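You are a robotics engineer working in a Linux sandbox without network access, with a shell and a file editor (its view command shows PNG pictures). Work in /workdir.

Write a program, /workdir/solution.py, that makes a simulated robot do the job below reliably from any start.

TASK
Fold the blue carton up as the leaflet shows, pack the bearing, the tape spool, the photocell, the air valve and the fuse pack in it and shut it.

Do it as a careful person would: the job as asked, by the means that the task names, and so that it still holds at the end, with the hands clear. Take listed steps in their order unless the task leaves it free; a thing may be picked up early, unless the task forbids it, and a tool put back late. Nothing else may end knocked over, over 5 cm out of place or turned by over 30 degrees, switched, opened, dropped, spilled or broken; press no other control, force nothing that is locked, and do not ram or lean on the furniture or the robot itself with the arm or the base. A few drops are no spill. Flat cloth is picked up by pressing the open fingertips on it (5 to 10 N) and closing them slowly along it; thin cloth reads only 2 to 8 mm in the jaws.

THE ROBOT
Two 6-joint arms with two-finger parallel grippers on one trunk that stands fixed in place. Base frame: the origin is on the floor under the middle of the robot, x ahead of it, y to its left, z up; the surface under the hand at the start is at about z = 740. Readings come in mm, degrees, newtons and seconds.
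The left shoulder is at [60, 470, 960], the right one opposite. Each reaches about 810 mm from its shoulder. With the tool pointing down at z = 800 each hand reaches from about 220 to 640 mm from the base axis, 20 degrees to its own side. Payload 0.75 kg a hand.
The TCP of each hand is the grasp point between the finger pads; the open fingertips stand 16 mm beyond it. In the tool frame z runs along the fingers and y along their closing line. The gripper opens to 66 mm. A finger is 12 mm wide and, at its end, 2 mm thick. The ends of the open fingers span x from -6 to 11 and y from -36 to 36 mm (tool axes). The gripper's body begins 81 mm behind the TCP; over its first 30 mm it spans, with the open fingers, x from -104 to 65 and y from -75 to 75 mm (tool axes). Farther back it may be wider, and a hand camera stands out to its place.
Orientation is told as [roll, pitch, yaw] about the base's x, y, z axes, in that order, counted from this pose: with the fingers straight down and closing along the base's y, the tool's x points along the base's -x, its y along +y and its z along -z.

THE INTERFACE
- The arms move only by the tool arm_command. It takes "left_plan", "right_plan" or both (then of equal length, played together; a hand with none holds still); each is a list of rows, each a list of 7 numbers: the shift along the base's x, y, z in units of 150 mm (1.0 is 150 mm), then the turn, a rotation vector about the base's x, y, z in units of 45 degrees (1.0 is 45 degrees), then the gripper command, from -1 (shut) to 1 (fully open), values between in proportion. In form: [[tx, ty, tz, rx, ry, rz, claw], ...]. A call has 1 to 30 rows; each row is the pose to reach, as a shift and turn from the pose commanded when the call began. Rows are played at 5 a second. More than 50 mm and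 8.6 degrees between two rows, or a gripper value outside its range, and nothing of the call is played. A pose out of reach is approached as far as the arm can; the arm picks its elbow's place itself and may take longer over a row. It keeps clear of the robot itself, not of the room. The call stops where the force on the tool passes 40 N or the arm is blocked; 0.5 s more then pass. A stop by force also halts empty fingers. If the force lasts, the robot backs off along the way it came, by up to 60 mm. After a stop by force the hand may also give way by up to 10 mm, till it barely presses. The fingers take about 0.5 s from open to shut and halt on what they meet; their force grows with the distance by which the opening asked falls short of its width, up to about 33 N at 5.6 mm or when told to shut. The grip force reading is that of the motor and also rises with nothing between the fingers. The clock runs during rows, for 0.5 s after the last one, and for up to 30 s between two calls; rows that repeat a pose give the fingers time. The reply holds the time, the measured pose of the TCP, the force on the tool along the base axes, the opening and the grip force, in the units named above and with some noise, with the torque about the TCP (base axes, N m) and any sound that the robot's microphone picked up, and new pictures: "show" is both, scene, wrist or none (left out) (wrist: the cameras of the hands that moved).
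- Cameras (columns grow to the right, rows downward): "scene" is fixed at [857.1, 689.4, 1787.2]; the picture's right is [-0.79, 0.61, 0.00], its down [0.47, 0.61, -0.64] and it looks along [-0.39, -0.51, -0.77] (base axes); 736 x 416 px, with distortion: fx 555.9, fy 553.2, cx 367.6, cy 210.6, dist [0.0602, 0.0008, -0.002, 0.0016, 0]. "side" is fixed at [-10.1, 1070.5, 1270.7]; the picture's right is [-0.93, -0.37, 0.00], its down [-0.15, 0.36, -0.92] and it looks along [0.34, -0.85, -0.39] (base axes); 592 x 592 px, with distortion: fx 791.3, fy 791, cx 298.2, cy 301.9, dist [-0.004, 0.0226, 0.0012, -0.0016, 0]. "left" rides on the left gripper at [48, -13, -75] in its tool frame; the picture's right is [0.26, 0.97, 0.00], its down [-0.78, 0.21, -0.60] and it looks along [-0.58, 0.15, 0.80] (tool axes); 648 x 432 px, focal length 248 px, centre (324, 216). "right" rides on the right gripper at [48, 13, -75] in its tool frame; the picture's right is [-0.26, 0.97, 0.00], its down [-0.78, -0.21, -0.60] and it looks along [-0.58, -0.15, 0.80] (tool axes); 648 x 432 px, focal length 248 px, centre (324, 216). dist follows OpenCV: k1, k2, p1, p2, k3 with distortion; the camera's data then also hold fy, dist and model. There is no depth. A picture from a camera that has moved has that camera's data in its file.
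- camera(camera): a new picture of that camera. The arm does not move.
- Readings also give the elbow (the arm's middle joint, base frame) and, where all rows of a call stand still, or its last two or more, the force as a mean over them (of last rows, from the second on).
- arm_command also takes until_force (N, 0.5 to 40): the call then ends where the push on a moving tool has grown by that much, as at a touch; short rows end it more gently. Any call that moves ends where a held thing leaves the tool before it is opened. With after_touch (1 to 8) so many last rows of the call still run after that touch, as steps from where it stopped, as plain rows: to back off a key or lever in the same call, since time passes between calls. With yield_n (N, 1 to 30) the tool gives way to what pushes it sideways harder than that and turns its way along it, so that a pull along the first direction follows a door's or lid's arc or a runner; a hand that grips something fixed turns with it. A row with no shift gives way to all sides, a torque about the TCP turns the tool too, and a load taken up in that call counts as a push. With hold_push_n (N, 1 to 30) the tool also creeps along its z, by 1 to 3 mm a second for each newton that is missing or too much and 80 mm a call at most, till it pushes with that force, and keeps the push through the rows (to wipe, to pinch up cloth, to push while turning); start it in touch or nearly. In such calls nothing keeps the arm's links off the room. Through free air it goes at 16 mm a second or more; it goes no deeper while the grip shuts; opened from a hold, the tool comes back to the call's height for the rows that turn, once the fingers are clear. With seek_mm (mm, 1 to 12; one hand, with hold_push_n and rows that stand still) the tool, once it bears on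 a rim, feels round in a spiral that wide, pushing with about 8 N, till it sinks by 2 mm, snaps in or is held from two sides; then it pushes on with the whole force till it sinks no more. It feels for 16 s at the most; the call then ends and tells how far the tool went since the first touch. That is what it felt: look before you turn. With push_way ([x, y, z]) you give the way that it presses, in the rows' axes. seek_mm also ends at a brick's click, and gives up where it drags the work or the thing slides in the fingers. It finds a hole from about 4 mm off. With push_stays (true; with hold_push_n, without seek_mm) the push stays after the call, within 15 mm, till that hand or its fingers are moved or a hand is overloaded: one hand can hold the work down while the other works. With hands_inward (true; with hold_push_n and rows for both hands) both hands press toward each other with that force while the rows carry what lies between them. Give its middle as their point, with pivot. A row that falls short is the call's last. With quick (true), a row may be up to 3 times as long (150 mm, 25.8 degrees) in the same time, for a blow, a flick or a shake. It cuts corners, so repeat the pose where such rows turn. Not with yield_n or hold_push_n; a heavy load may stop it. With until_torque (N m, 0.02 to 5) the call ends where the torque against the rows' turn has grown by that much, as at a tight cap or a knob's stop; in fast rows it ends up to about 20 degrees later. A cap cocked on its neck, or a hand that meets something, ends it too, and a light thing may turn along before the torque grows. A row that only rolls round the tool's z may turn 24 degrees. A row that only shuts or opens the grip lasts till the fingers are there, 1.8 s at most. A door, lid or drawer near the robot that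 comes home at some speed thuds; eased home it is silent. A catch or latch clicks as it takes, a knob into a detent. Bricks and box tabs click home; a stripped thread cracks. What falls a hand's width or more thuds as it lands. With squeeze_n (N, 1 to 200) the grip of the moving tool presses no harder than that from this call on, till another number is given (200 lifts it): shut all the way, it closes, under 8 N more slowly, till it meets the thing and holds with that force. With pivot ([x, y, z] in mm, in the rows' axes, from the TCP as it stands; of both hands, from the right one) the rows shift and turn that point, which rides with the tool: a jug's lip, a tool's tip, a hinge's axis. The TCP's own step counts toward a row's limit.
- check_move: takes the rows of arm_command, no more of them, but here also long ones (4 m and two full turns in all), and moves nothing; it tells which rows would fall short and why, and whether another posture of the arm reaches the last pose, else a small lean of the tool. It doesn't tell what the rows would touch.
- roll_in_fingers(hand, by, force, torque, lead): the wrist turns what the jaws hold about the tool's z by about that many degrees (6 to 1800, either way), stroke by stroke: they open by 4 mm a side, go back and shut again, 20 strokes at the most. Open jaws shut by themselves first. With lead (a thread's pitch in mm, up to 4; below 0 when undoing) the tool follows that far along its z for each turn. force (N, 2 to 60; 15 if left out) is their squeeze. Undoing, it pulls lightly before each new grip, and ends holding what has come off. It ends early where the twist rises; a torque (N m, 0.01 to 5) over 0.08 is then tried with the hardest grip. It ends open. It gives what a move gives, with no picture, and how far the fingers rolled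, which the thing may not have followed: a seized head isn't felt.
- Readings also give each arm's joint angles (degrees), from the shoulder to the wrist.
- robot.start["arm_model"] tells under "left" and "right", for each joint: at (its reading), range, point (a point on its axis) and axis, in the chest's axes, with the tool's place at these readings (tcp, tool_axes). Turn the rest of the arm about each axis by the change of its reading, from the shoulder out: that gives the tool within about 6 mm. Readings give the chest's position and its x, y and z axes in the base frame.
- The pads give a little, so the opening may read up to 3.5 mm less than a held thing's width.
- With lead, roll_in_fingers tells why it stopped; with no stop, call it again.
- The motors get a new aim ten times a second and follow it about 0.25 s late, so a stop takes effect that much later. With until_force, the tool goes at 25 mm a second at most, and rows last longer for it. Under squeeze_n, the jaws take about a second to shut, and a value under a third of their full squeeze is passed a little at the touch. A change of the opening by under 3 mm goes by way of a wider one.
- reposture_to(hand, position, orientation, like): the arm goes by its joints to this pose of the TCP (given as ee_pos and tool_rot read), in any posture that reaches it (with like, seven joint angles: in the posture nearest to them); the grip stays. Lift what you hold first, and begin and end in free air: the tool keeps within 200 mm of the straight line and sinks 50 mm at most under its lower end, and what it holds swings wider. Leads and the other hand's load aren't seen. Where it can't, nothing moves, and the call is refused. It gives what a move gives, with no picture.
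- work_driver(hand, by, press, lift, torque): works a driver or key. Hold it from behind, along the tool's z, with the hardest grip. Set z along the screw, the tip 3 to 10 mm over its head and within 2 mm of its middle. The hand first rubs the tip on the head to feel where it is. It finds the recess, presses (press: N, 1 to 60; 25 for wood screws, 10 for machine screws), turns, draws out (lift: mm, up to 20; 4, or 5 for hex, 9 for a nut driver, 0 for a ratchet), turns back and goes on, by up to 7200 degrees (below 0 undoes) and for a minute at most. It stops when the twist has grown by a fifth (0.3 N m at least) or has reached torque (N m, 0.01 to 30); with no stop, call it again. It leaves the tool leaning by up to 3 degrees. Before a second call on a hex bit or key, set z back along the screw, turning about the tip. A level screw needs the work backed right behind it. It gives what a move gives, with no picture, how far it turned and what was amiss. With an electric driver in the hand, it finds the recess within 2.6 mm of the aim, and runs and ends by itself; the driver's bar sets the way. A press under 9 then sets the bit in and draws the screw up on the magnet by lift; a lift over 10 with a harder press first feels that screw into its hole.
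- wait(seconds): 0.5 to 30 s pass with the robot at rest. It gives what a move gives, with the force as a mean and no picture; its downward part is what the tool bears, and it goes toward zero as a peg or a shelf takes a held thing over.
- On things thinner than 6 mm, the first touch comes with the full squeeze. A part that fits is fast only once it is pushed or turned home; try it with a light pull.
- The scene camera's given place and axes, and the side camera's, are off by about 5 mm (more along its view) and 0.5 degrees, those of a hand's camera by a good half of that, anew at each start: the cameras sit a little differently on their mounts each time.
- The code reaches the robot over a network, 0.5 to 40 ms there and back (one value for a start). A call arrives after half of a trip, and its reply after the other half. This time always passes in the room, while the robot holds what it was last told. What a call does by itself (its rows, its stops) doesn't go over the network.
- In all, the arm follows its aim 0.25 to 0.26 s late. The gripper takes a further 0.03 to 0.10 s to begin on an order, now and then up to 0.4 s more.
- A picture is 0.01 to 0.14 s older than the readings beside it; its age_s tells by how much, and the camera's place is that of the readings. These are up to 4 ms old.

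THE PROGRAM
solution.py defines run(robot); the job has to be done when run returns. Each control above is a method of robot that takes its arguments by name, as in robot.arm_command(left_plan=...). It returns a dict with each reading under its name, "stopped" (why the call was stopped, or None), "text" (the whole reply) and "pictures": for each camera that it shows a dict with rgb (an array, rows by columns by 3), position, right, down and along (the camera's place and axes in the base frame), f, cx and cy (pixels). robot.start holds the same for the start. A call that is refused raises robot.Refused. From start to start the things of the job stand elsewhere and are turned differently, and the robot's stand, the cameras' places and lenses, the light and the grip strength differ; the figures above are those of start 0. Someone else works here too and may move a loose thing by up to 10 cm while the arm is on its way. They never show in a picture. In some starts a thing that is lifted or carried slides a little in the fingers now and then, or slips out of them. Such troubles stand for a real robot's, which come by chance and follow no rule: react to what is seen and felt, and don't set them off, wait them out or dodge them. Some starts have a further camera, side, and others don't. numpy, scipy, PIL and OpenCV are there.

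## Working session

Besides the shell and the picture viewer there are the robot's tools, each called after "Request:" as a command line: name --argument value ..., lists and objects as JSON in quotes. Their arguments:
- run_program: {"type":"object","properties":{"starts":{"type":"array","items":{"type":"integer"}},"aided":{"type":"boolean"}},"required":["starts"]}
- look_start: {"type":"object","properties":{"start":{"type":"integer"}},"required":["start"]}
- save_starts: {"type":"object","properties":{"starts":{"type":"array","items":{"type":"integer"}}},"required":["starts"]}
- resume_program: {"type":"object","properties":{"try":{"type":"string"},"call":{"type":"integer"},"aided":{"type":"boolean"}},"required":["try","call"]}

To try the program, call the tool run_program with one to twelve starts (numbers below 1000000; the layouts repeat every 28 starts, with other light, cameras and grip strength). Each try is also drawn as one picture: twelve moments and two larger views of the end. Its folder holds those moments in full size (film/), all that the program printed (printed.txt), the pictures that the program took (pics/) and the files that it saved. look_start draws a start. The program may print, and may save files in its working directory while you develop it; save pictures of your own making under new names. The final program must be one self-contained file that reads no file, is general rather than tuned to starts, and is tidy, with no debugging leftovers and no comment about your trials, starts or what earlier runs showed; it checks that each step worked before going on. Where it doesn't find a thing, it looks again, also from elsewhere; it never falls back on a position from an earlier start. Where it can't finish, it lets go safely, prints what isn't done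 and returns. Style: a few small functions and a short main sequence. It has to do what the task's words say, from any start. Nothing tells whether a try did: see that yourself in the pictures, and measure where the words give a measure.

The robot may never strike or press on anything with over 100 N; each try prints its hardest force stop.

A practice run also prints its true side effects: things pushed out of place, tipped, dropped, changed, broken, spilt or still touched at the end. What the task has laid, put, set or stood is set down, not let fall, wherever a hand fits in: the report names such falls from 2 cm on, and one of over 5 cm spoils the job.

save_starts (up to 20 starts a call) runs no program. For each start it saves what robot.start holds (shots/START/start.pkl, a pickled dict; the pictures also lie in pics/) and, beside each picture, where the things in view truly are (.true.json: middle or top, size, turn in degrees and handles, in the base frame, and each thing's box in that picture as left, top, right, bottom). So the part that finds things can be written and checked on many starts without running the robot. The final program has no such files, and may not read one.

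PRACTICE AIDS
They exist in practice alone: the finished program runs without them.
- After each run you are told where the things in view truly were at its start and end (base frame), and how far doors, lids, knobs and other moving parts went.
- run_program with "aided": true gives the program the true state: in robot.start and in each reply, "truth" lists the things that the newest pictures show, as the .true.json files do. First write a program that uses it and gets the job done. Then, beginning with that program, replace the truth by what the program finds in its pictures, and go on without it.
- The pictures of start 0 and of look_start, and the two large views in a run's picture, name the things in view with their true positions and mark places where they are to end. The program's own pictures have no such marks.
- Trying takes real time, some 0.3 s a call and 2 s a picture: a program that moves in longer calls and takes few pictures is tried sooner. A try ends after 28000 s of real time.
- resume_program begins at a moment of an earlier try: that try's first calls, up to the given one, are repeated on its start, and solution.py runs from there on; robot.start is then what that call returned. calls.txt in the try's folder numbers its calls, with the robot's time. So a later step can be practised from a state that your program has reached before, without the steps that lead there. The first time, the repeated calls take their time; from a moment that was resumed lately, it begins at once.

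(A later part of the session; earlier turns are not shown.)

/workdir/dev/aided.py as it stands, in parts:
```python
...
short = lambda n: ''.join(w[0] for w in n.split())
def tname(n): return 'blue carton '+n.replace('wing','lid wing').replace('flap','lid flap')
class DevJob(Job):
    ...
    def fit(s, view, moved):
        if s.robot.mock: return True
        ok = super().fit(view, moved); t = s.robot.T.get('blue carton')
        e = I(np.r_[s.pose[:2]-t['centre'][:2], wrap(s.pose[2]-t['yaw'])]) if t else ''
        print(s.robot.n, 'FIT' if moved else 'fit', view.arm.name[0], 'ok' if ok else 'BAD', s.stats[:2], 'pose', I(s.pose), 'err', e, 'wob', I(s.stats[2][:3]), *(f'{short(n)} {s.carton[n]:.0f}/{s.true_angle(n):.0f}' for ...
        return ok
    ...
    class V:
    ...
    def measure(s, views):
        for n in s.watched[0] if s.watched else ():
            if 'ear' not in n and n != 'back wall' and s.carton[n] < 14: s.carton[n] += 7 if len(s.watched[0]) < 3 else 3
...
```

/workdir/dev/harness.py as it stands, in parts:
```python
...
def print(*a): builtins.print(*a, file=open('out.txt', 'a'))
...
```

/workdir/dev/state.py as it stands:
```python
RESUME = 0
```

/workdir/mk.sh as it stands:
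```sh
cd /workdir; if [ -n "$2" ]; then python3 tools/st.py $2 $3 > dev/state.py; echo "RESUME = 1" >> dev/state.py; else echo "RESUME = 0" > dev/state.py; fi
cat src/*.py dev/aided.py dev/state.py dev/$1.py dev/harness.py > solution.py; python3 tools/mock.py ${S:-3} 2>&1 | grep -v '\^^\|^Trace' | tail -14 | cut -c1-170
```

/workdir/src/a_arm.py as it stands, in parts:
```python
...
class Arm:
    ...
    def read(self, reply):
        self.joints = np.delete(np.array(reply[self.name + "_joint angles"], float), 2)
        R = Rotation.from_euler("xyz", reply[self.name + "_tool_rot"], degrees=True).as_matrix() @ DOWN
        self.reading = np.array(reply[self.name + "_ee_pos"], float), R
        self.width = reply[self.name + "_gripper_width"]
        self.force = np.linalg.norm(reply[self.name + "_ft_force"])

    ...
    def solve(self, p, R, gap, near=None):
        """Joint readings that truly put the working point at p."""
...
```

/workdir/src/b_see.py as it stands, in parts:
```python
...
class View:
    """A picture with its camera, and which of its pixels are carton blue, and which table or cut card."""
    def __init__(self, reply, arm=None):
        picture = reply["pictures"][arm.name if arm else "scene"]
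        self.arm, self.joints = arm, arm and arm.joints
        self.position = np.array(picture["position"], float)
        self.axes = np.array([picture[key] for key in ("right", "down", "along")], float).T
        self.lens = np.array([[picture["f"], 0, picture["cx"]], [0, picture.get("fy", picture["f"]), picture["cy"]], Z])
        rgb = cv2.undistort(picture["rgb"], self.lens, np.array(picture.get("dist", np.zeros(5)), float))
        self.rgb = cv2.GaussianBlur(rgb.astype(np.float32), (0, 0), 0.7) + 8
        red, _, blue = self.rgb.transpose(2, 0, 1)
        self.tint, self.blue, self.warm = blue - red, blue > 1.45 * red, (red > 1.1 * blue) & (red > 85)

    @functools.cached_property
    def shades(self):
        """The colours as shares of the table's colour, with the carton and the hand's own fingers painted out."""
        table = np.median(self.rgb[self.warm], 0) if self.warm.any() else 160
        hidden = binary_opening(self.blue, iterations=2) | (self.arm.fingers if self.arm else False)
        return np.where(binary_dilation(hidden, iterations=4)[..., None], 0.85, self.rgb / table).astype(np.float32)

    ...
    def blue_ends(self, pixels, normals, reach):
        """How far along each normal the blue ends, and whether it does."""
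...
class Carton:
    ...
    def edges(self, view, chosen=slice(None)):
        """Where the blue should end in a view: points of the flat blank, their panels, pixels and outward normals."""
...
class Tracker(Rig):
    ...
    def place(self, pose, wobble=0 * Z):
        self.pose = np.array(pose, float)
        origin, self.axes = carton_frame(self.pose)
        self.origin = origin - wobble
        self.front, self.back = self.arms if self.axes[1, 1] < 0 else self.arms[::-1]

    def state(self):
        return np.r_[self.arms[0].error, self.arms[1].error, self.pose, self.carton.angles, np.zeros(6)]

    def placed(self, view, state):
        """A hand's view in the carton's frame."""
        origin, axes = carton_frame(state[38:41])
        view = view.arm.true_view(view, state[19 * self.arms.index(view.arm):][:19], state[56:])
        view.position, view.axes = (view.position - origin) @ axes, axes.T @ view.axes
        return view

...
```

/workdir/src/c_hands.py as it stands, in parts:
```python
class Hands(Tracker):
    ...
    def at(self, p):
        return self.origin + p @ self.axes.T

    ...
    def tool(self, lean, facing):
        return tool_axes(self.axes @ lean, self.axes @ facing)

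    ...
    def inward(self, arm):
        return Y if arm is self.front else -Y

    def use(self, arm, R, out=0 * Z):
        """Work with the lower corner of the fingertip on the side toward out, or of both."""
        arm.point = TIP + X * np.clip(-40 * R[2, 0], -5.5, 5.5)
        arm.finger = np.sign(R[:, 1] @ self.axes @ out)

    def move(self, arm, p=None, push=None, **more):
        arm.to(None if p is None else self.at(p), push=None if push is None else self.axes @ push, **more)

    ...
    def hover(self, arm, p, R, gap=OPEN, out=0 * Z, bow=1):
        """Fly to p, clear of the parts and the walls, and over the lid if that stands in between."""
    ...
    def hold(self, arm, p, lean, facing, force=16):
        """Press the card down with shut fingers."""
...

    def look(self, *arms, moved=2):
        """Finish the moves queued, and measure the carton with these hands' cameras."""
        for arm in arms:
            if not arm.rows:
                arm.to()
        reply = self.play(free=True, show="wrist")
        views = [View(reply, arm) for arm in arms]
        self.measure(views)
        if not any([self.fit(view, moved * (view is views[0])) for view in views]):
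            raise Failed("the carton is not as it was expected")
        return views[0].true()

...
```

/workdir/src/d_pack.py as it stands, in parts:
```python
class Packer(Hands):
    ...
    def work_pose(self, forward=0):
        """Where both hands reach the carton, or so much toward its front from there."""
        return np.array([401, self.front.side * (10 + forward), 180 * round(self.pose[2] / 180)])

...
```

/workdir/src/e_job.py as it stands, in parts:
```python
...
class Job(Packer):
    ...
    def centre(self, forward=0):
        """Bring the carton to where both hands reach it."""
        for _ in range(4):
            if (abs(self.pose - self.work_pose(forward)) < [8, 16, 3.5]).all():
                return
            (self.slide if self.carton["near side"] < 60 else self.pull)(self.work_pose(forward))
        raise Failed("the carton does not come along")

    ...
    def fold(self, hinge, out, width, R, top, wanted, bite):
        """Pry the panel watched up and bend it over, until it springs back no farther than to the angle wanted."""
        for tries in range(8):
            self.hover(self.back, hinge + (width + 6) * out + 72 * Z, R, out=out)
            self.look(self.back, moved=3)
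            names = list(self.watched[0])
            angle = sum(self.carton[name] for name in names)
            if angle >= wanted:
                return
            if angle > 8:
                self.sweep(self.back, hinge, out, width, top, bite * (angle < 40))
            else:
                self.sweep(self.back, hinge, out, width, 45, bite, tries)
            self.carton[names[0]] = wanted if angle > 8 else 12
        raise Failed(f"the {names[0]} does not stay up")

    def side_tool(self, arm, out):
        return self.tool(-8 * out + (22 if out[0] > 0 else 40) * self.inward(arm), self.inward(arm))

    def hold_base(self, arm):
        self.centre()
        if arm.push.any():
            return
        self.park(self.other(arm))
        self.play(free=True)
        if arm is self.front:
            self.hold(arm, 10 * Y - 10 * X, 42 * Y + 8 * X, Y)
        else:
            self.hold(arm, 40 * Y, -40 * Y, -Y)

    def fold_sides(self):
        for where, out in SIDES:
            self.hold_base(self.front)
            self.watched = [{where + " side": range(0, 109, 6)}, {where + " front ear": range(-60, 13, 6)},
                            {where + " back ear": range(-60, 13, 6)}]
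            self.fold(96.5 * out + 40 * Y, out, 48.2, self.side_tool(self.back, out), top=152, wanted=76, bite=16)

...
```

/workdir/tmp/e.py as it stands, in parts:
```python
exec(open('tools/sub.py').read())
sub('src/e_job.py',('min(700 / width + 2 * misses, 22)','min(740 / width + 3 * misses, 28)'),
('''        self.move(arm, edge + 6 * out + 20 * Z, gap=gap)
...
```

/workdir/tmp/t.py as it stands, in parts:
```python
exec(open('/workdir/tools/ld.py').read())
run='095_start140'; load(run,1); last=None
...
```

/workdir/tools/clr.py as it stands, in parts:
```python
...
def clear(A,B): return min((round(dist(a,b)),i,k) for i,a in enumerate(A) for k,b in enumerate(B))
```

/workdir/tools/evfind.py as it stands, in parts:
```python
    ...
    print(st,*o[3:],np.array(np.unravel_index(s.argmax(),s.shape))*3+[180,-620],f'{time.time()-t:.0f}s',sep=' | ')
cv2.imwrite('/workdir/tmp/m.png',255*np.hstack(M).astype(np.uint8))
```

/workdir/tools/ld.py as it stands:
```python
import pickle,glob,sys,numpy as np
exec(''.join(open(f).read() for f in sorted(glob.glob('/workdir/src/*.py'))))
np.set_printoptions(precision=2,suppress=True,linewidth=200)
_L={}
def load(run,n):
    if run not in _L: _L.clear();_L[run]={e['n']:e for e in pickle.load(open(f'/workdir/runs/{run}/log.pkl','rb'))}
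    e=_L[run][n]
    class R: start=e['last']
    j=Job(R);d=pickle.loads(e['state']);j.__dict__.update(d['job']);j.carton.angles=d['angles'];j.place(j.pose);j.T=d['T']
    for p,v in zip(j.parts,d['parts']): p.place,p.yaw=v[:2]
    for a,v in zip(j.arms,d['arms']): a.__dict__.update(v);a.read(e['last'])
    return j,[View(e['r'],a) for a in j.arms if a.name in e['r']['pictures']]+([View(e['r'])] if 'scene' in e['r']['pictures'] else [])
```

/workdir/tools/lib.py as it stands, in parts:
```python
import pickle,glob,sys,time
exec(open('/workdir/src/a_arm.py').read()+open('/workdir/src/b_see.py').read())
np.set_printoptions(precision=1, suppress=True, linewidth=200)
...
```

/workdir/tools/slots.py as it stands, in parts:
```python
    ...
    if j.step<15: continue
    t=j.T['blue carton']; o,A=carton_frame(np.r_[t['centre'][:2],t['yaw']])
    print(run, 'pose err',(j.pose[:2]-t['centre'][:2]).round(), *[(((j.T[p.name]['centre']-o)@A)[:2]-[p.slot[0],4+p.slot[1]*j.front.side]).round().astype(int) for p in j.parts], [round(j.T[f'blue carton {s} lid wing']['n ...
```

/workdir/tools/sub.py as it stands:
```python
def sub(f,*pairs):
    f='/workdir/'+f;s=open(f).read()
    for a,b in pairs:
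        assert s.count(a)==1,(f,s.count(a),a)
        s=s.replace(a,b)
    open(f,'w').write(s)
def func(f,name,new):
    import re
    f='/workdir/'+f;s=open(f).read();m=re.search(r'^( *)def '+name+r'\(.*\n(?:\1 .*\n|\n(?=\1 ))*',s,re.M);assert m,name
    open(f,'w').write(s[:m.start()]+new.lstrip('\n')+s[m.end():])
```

```bash
cd /workdir && grep "FIT" runs/096_start151/out.txt | awk '$1>80 && $1<140' | cut -c1-110; grep -h "FIT.* [nf]s " runs/09[2356]_*/out.txt | grep "fe .*be" | python3 -c "
import sys,re
for l in sys.stdin:
    m=re.search(r' ([nf]s) (-?\d+)/(-?\d+)',l)
    if abs(int(m[2])-int(m[3]))>6: print(m[0],end=';')
"; cat > tools/ov.py <<'EOF'
exec(open('/workdir/tools/ld.py').read())
T=[]
for a in sys.argv[1:]:
    run,n=a.split(':'); j,V=load(run,int(n)+1); _,V=load(run,int(n)); v=V[0]; v.arm=[a for a in j.arms if a.name==v.arm.name][0]
    im=np.clip(v.rgb-8,0,255).astype(np.uint8)[...,::-1].copy(); _,_,px,nr=j.carton.edges(j.placed(v,j.state())); off,f=v.blue_ends(px,nr,8)
    for p,k in zip(px,f):
        if abs(p).max()<999: cv2.circle(im,tuple(int(x) for x in p),2,(0,255,0) if k else (0,0,255),-1)
    cv2.putText(im,a,(4,14),0,.5,(0,255,255)); T.append(cv2.resize(im,None,fx=.8,fy=.8,interpolation=cv2.INTER_AREA))
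T+=[T[0]*0]*(len(T)%2); cv2.imwrite('/workdir/tmp/m.png',np.vstack([np.hstack(T[i:i+2]) for i in range(0,len(T),2)]))
EOF
python3 tools/ov.py 096_start151:68 096_start151:89 096_start155:39 096_start151:196
```

```text
83 FIT r ok (47, 36) pose 408,2,179 err 10,-2,0 wob -0,0,-0 fs 47/90 ffe 13/-37 fbe 0/-35
89 FIT r ok (52, 35) pose 408,1,179 err 10,-3,0 wob -0,0,-0 fs 45/90 ffe 13/-38 fbe 0/-36
95 FIT r ok (51, 45) pose 408,0,179 err 10,-4,-0 wob -0,0,-0 fs 47/91 ffe 14/-38 fbe 0/-37
101 FIT r ok (53, 32) pose 408,-0,179 err 10,-4,-0 wob -0,0,-0 fs 46/92 ffe 15/-39 fbe 0/-38
107 FIT r ok (51, 44) pose 408,-0,179 err 10,-4,-0 wob -0,0,-0 fs 46/91 ffe 15/-39 fbe 0/-38
113 FIT r ok (48, 46) pose 407,-0,179 err 9,-4,1 wob -0,0,-0 fs 45/91 ffe 15/-40 fbe 0/-38
132 FIT l ok (205, 198) pose 401,12,180 err 6,-2,-0 wob 0,-0,-0 fs 93/96 ffe -42/-41 fbe -36/-39
136 FIT r ok (87, 86) pose 402,11,180 err 7,-2,-0 wob -0,0,0 ns 90/90 nfe -39/-39 nbe -18/-39
137 FIT r ok (64, 54) pose 402,11,180 err 7,-2,-0 wob 0,0,0 fs 95/95 ffe -41/-41 fbe -36/-39
138 FIT r ok (78, 73) pose 402,11,180 err 7,-2,-0 wob -0,-0,0 fs 94/95 fbe -37/-39
 fs 23/12; fs 8/0; fs 30/0; fs 29/0; fs 29/0; fs 32/0; fs 30/0; fs 8/0; fs 30/0; fs 9/0; fs 25/1; fs 7/0; fs 66/84; fs 27/84; fs 30/0; fs 30/0; ns 18/0; fs 30/0; fs 30/0; fs 30/0; fs 47/90; fs 45/90; fs 47/91; fs 46/92; fs 46/91; fs 45/91; fs 29/0; fs 29/0; fs 29/0; fs 16/3;
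```

View /workdir/tmp/m.png

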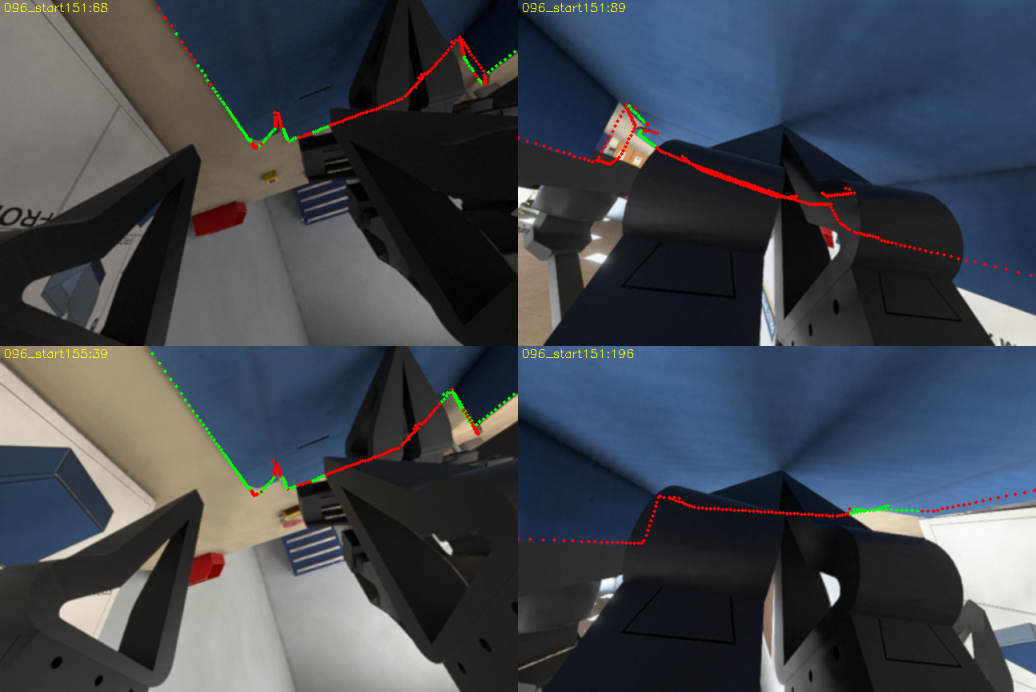

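```bash
cd /workdir && sed -i 's/v=V\[0\];/v=V[-1];/; s/; _,_,px,nr=/; im[v.warm]=im[v.warm]*0.7+[0,60,75]; _,_,px,nr=/' tools/ov.py && python3 tools/ov.py 096_start151:89 096_start151:196 096_start151:49 096_start151:200
```

```text
(no output)
```

View /workdir/tmp/m.png

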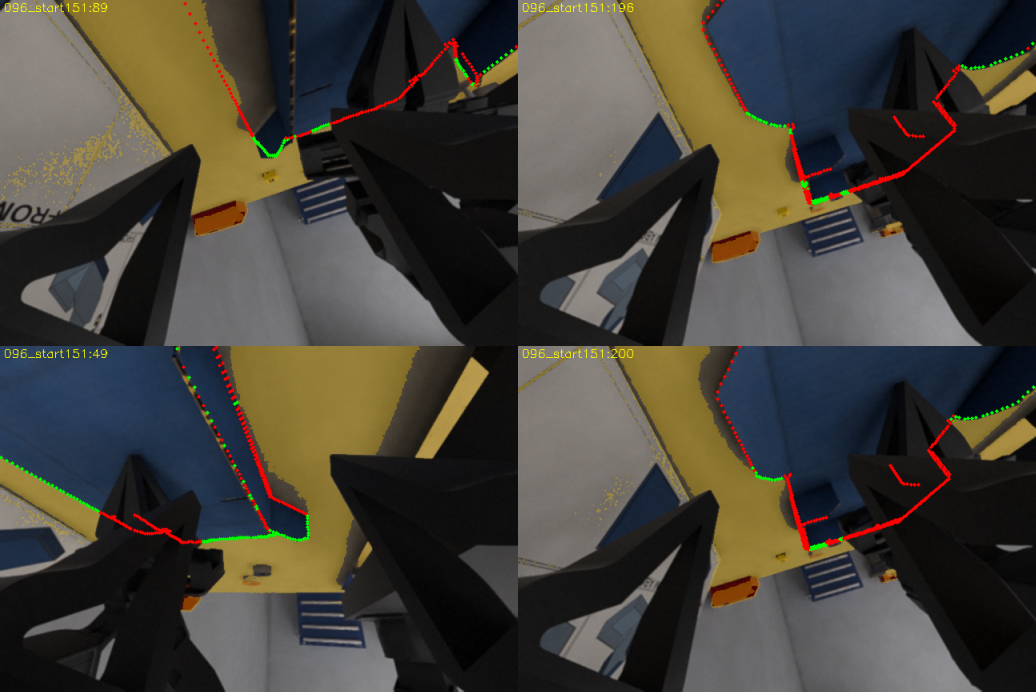

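```bash
cd /workdir && cat > tmp/t.py <<'EOF'
exec(open('/workdir/tools/ld.py').read())
S=[];D=[]
for d in sorted(glob.glob('/workdir/runs/09[2356]_*/log.pkl')):
    run=d.split('/')[-2]; j,_=load(run,9); _,V=load(run,3)
    for v,a in zip(V,j.arms):
        t=np.median(v.rgb[v.warm&~a.fingers],0); f=v.rgb[cv2.erode(a.fingers.astype(np.uint8),np.ones((9,9)))>0]
        S.append((run[9:],a.name[0],int(t[0]),round(float(t[0]/t[2]),2),int(np.percentile(f[:,0],98)),round(float(np.percentile(f[:,0]/f[:,2],90)),2),round(float(np.percentile(f[:,0]-f[:,2],99)/(t[0]-t[2])),2)))
    for n,e in _L[run].items():
        if e['tag'] in('fold','fold_ear','fold_front','raise_back') and e['r']['pictures']: D.append((run,n,e,_L[run][n+1]['state'] if n+1 in _L[run] else None))
pickle.dump(D,open('tmp/looks.pkl','wb')); print(len(D))
print(*sorted(set(s[2:] for s in S)))
EOF
python3 tmp/t.py | tr -d ' '
```

```text
627
(125,1.32,36,1.14,0.21)(147,1.36,53,1.18,0.25)(148,1.27,46,1.12,0.2)(150,1.23,51,1.08,0.18)(152,1.29,62,1.11,0.22)(153,1.26,69,1.08,0.18)(154,1.2,53,1.06,0.22)(155,1.29,50,1.11,0.22)(157,1.4,55,1.23,0.27)(158,1.33,62,1.15,0.22)(159,1.3,54,1.15,0.28)(164,1.28,59,1.09,0.26)(164,1.31,55,1.12,0.23)(167,1.3,79,1.14,0.23)(170,1.41,57,1.24,0.27)(173,1.22,62,1.07,0.22)(177,1.2,72,1.08,0.21)(179,1.5,93,1.36,0.34)(181,1.26,61,1.1,0.24)(183,1.3,95,1.11,0.25)(184,1.34,76,1.18,0.27)(187,1.27,61,1.09,0.25)(191,1.33,96,1.17,0.25)(192,1.15,65,0.99,0.18)(193,1.38,68,1.32,0.32)(195,1.31,85,1.12,0.24)(195,1.32,72,1.18,0.26)(196,1.36,70,1.2,0.31)(199,1.34,82,1.16,0.24)(199,1.38,76,1.21,0.27)(200,1.31,85,1.2,0.29)(200,1.31,86,1.2,0.29)(201,1.32,68,1.2,0.27)(202,1.28,86,1.13,0.27)(202,1.29,86,1.13,0.27)(208,1.37,72,1.27,0.33)(208,1.38,72,1.27,0.33)(211,1.35,72,1.2,0.29)(212,1.31,89,1.17,0.25)(217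,1.34,92,1.19,0.27)(236,1.29,89,1.12,0.25)
```

```bash
cd /workdir && cat > tmp/t.py <<'EOF'
exec(open('/workdir/tools/ld.py').read())
D=pickle.load(open('tmp/looks.pkl','rb'))
def tname(n): return 'blue carton '+n.replace('wing','lid wing').replace('flap','lid flap')
def warm(v,k):
    red,_,blue=v.rgb.transpose(2,0,1); t=np.median(v.rgb[(red>1.08*blue)&(red>85)],0)
    return {0:v.warm,1:red-blue>0.3*(t[0]-t[2]),2:(red/blue>(t[0]/t[2])**.45)&(red>0.36*t[0]),3:red-blue>0.22*(t[0]-t[2])}[k]
for k in map(int,sys.argv[1:]):
    bad=[];F=[];E=[]
    for run,n,e,nx in D:
        if e['tag']!='fold' or nx is None: continue
        _L.clear();_L[run]={n:e}; j,V=load(run,n); v=[v for v in V if v.arm is j.back][0]; v.warm=warm(v,k)
        name=list(j.watched[0])[0]
        if name[:3]!='far': continue
        j.measure([v]); ok=j.fit(v,3); a,b=('right','left') if j.front.side>0 else ('left','right')
        t=j.T[tname(name.replace('near',a).replace('far',b))]['now']; F.append(j.stats[0]); E.append(j.pose[:2]-j.T['blue carton']['centre'][:2])
        if not ok or abs(t-j.carton[name])>6: bad.append(f"{run[9:]}{name[4]}{'' if ok else '!'}:{j.carton[name]:.0f}/{t:.0f}")
    print(k,len(F),np.percentile(F,[0,5,50]),np.std(E,0),*bad)
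EOF
python3 tmp/t.py 0 1 & python3 tmp/t.py 2 3; wait
```

```text
2 148 [ 40.   114.35 184.5 ] [3.76 2.92] 114s:21/12 114w:41/4 117s:9/0 117s:30/0 117w:78/90 124s:28/0 124w:88/95 124w:90/98 137s:9/0 137w:84/95 137w:87/98 137w:94/100 139s:29/0 150s:32/0 153s:30/0 163s:8/0 140s:30/0 140w:101/90 143s:9/0 143s:23/1 144w:83/90 144w:88/95 144w:87/98 144w:89/100 146s:7/0 146s!:102/84 153s:30/0 138s:29/0 146w:84/90 148s:30/0 151s:28/0 151s:27/0 151w:83/90 154s:30/0 155s:29/0 155s:16/3 155w:97/89
3 148 [ 82.   116.35 200.5 ] [3.81 2.88] 114s:31/0 114s:21/12 114w:40/4 117s:9/0 117s:30/0 117w:76/90 124s:29/0 124w:89/95 124w:90/98 137w:84/95 137w:87/98 139s:29/0 153s:30/0 163s:8/0 140s:31/0 143s:9/0 143s:24/1 144w:83/90 144w:88/95 144w:87/98 144w:89/100 146s:7/0 153s:30/0 138s:30/0 146w:84/90 148s:30/0 151s:28/0 151s:29/0 151w:83/90 154s:29/0 155s:30/0 155s:16/3 155w:77/89
0 148 [ 36.   59.4 129. ] [4.62 3.09] 114s:23/12 114w:38/4 117s:8/0 117s:30/0 117w:1/10 117w:99/90 124s:29/0 124w:80/90 124w:83/95 124w:83/98 137w:80/90 137w:83/95 137w:83/98 137w:71/79 137w:86/100 139s:29/0 150s:32/0 153s:30/0 163s:8/0 163w:6/12 163w:103/92 140s:30/0 140w:6/13 140w:104/90 143s:9/0 143s:25/1 143w:6/12 143w:102/89 144w:82/90 144w:83/95 144w:83/98 144w:83/100 144w:94/101 146s:7/0 146s!:66/84 153s:30/0 138s:30/0 146w:83/90 148s:30/0 151s:30/0 151s:30/0 151s:47/90 151s:45/90 151s:47/91 151s:46/92 151s:46/91 151s:45/91 151w:3/11 151w!:102/90 154s:29/0 155s:29/0 155s:29/0 155s:16/3 155w:5/11 155w:103/89
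1 148 [ 38.  113.  178.5] [3.87 2.95] 114s:21/12 114w:41/4 117s:9/0 117s:30/0 117w:77/90 124s:29/0 124w:88/95 124w:90/98 137w:84/95 137w:87/98 137w:92/100 139s:29/0 150s:32/0 153s:30/0 163s:8/0 140s:30/0 140w:100/90 143s:9/0 143s:24/1 144w:83/90 144w:88/95 144w:87/98 144w:89/100 146s:7/0 146s!:102/84 153s:30/0 138s:30/0 146w:83/90 148s:30/0 151s:29/0 151s:29/0 151w:83/90 154s:30/0 155s:30/0 155s:30/0 155s:16/3 155w:80/89
```

```bash
cd /workdir && cat > tmp/ed.py <<'EOF'
exec(open('tools/sub.py').read())
sub('src/b_see.py',
 ("""        self.tint, self.blue, self.warm = blue - red, blue > 1.45 * red, (red > 1.1 * blue) & (red > 85)
""", """        lit = (red > 1.08 * blue) & (red > 85)
        self.table = np.median(self.rgb[lit], 0) if lit.any() else np.array([180, 165, 140])
        self.tint, self.blue = blue - red, blue > 1.45 * red
        self.warm = self.tint < 0.23 * (self.table[2] - self.table[0])
"""),
 ("        table = np.median(self.rgb[self.warm], 0) if self.warm.any() else 160\n", ""), ("self.rgb / table)", "self.rgb / self.table)"))
sub('src/c_hands.py',
 ("def look(self, *arms, moved=2):", "def look(self, *arms, moved=2, earlier=()):"),
 ("views = [View(reply, arm) for arm in arms]", "views = [*earlier] + [View(reply, arm) for arm in arms]"))
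sub('src/e_job.py',
 ("""            self.hover(self.back, hinge + (width + 6) * out + 72 * Z, R, out=out)
            self.look(self.back, moved=3)
""", """            self.hover(self.back, hinge + (width - 50) * out + 90 * Z, R, out=out)
            view = self.view(self.back)
            self.move(self.back, hinge + (width + 6) * out + 72 * Z)
            self.look(self.back, moved=3, earlier=[view])
"""))
EOF
python3 tmp/ed.py; cat > tmp/t.py <<'EOF'
exec(open('/workdir/tools/ld.py').read())
D=pickle.load(open('tmp/looks.pkl','rb'));seen=set()
for run,n,e,nx in D[::-1]:
    if run in seen: continue
    seen.add(run); _L.clear();_L[run]={n:e}; j,_=load(run,n); o=[]
    for arm,p in ((j.back,[-151,40,1]),(j.back,[-140,80,11]),(j.front,[-140,-80,11]),(j.front,[-135,-30,34])):
      for d in ([0,0,0],[8,16*j.front.side*(1 if arm is j.back else -1),3.5*j.front.side*(1 if arm is j.back else -1)]):
        j.place(j.work_pose()+d)
        for lean in range(20,70):
            R=j.tool(8*X+lean*j.inward(arm),j.inward(arm)); j.use(arm,R,-X)
            try: arm.solve(j.at(np.array(p)),R,66); break
            except Failed: pass
        o.append(lean)
    print(run[9:],*o,end=' | ')
EOF
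python3 tmp/t.py
```

```text
155 31 69 20 28 20 21 20 32 | 154 31 69 20 28 20 21 20 31 | 151 30 69 20 27 20 20 20 30 | 148 32 69 20 29 20 20 20 29 | 146 30 69 20 27 20 20 20 30 | 138 32 69 20 29 20 20 20 29 | 153 30 69 20 27 20 21 20 31 | 146 30 69 20 27 20 20 20 30 | 144 33 69 20 30 20 20 20 31 | 143 32 69 20 29 20 20 20 31 | 140 30 69 20 27 20 20 20 29 | 163 33 69 20 30 20 21 20 32 | 153 30 69 20 27 20 21 20 31 | 150 28 53 20 25 20 22 20 32 | 139 33 69 20 30 20 20 20 30 | 137 30 69 20 27 20 22 20 32 | 124 31 69 20 28 20 22 20 33 | 117 31 69 20 28 20 21 20 31 | 114 32 69 20 29 20 23 20 33 | 113 31 69 20 28 20 20 20 31 | 
```

```bash
cd /workdir && cat > tmp/ed.py <<'EOF'
exec(open('tools/sub.py').read())
sub('src/e_job.py',
 ("[8, 16, 3.5]", "[8, 14, 3.5]"), ("(22 if out[0] > 0 else 40)", "(22 if out[0] > 0 else 42)"),
 ("self.hold(arm, 10 * Y - 10 * X,", "self.hold(arm, 24 * Y - 10 * X,"), ("96.5 * out + 40 * Y, out", "96.5 * out + 54 * Y, out"))
EOF
python3 tmp/ed.py; sed -i 's/-151,40,1/-151,54,1/; s/8,16\*/8,14*/' tmp/t.py; python3 tmp/t.py | tr '|' '\n' | awk '{printf "%s,%s ",$2,$3}'; sh mk.sh all | cut -c1-100; S=20 sh mk.sh all | head -1
```

```text
27,49 26,48 26,46 27,51 26,46 27,50 26,46 25,45 28,54 27,51 26,47 28,55 25,46 24,42 28,69 25,46 27,48 26,48 27,51 27,48 , ok 215 calls 554 s
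  fold_ears.fold_ear hands (7, (6, 6))
  fold_wings.fold.sweep.touch right limit (16, [40, 23, 136, 110, 21, -158])
  fold_wings.fold.sweep right limit (17, [40, 23, 135, 109, 21, -157])
  pack.carry_in.put.lower right limit (18, [59, 63, 42, -23, 62, -111])
  pack.carry_in right limit (16, [59, 64, 42, -23, 62, -111])
ok 223 calls 578 s
```

```bash
cd /workdir && cat > tmp/ed.py <<'EOF'
exec(open('tools/sub.py').read())
sub('src/e_job.py',
 ("if (abs(self.pose - self.work_pose(forward)) < [8, 14, 3.5]).all():", "if np.linalg.norm((self.pose - self.work_pose(forward)) / [10, 16, 4.2]) < 1:"), ("(22 if out[0] > 0 else 42)", "(22 if out[0] > 0 else 40)"))
EOF
python3 tmp/ed.py; sh mk.sh all | cut -c1-100 | head -3
```

```text
ok 215 calls 555 s
  fold_ears.fold_ear hands (2, (6, 6))
  fold_wings.fold.sweep.touch right limit (16, [40, 23, 136, 110, 21, -158])
```

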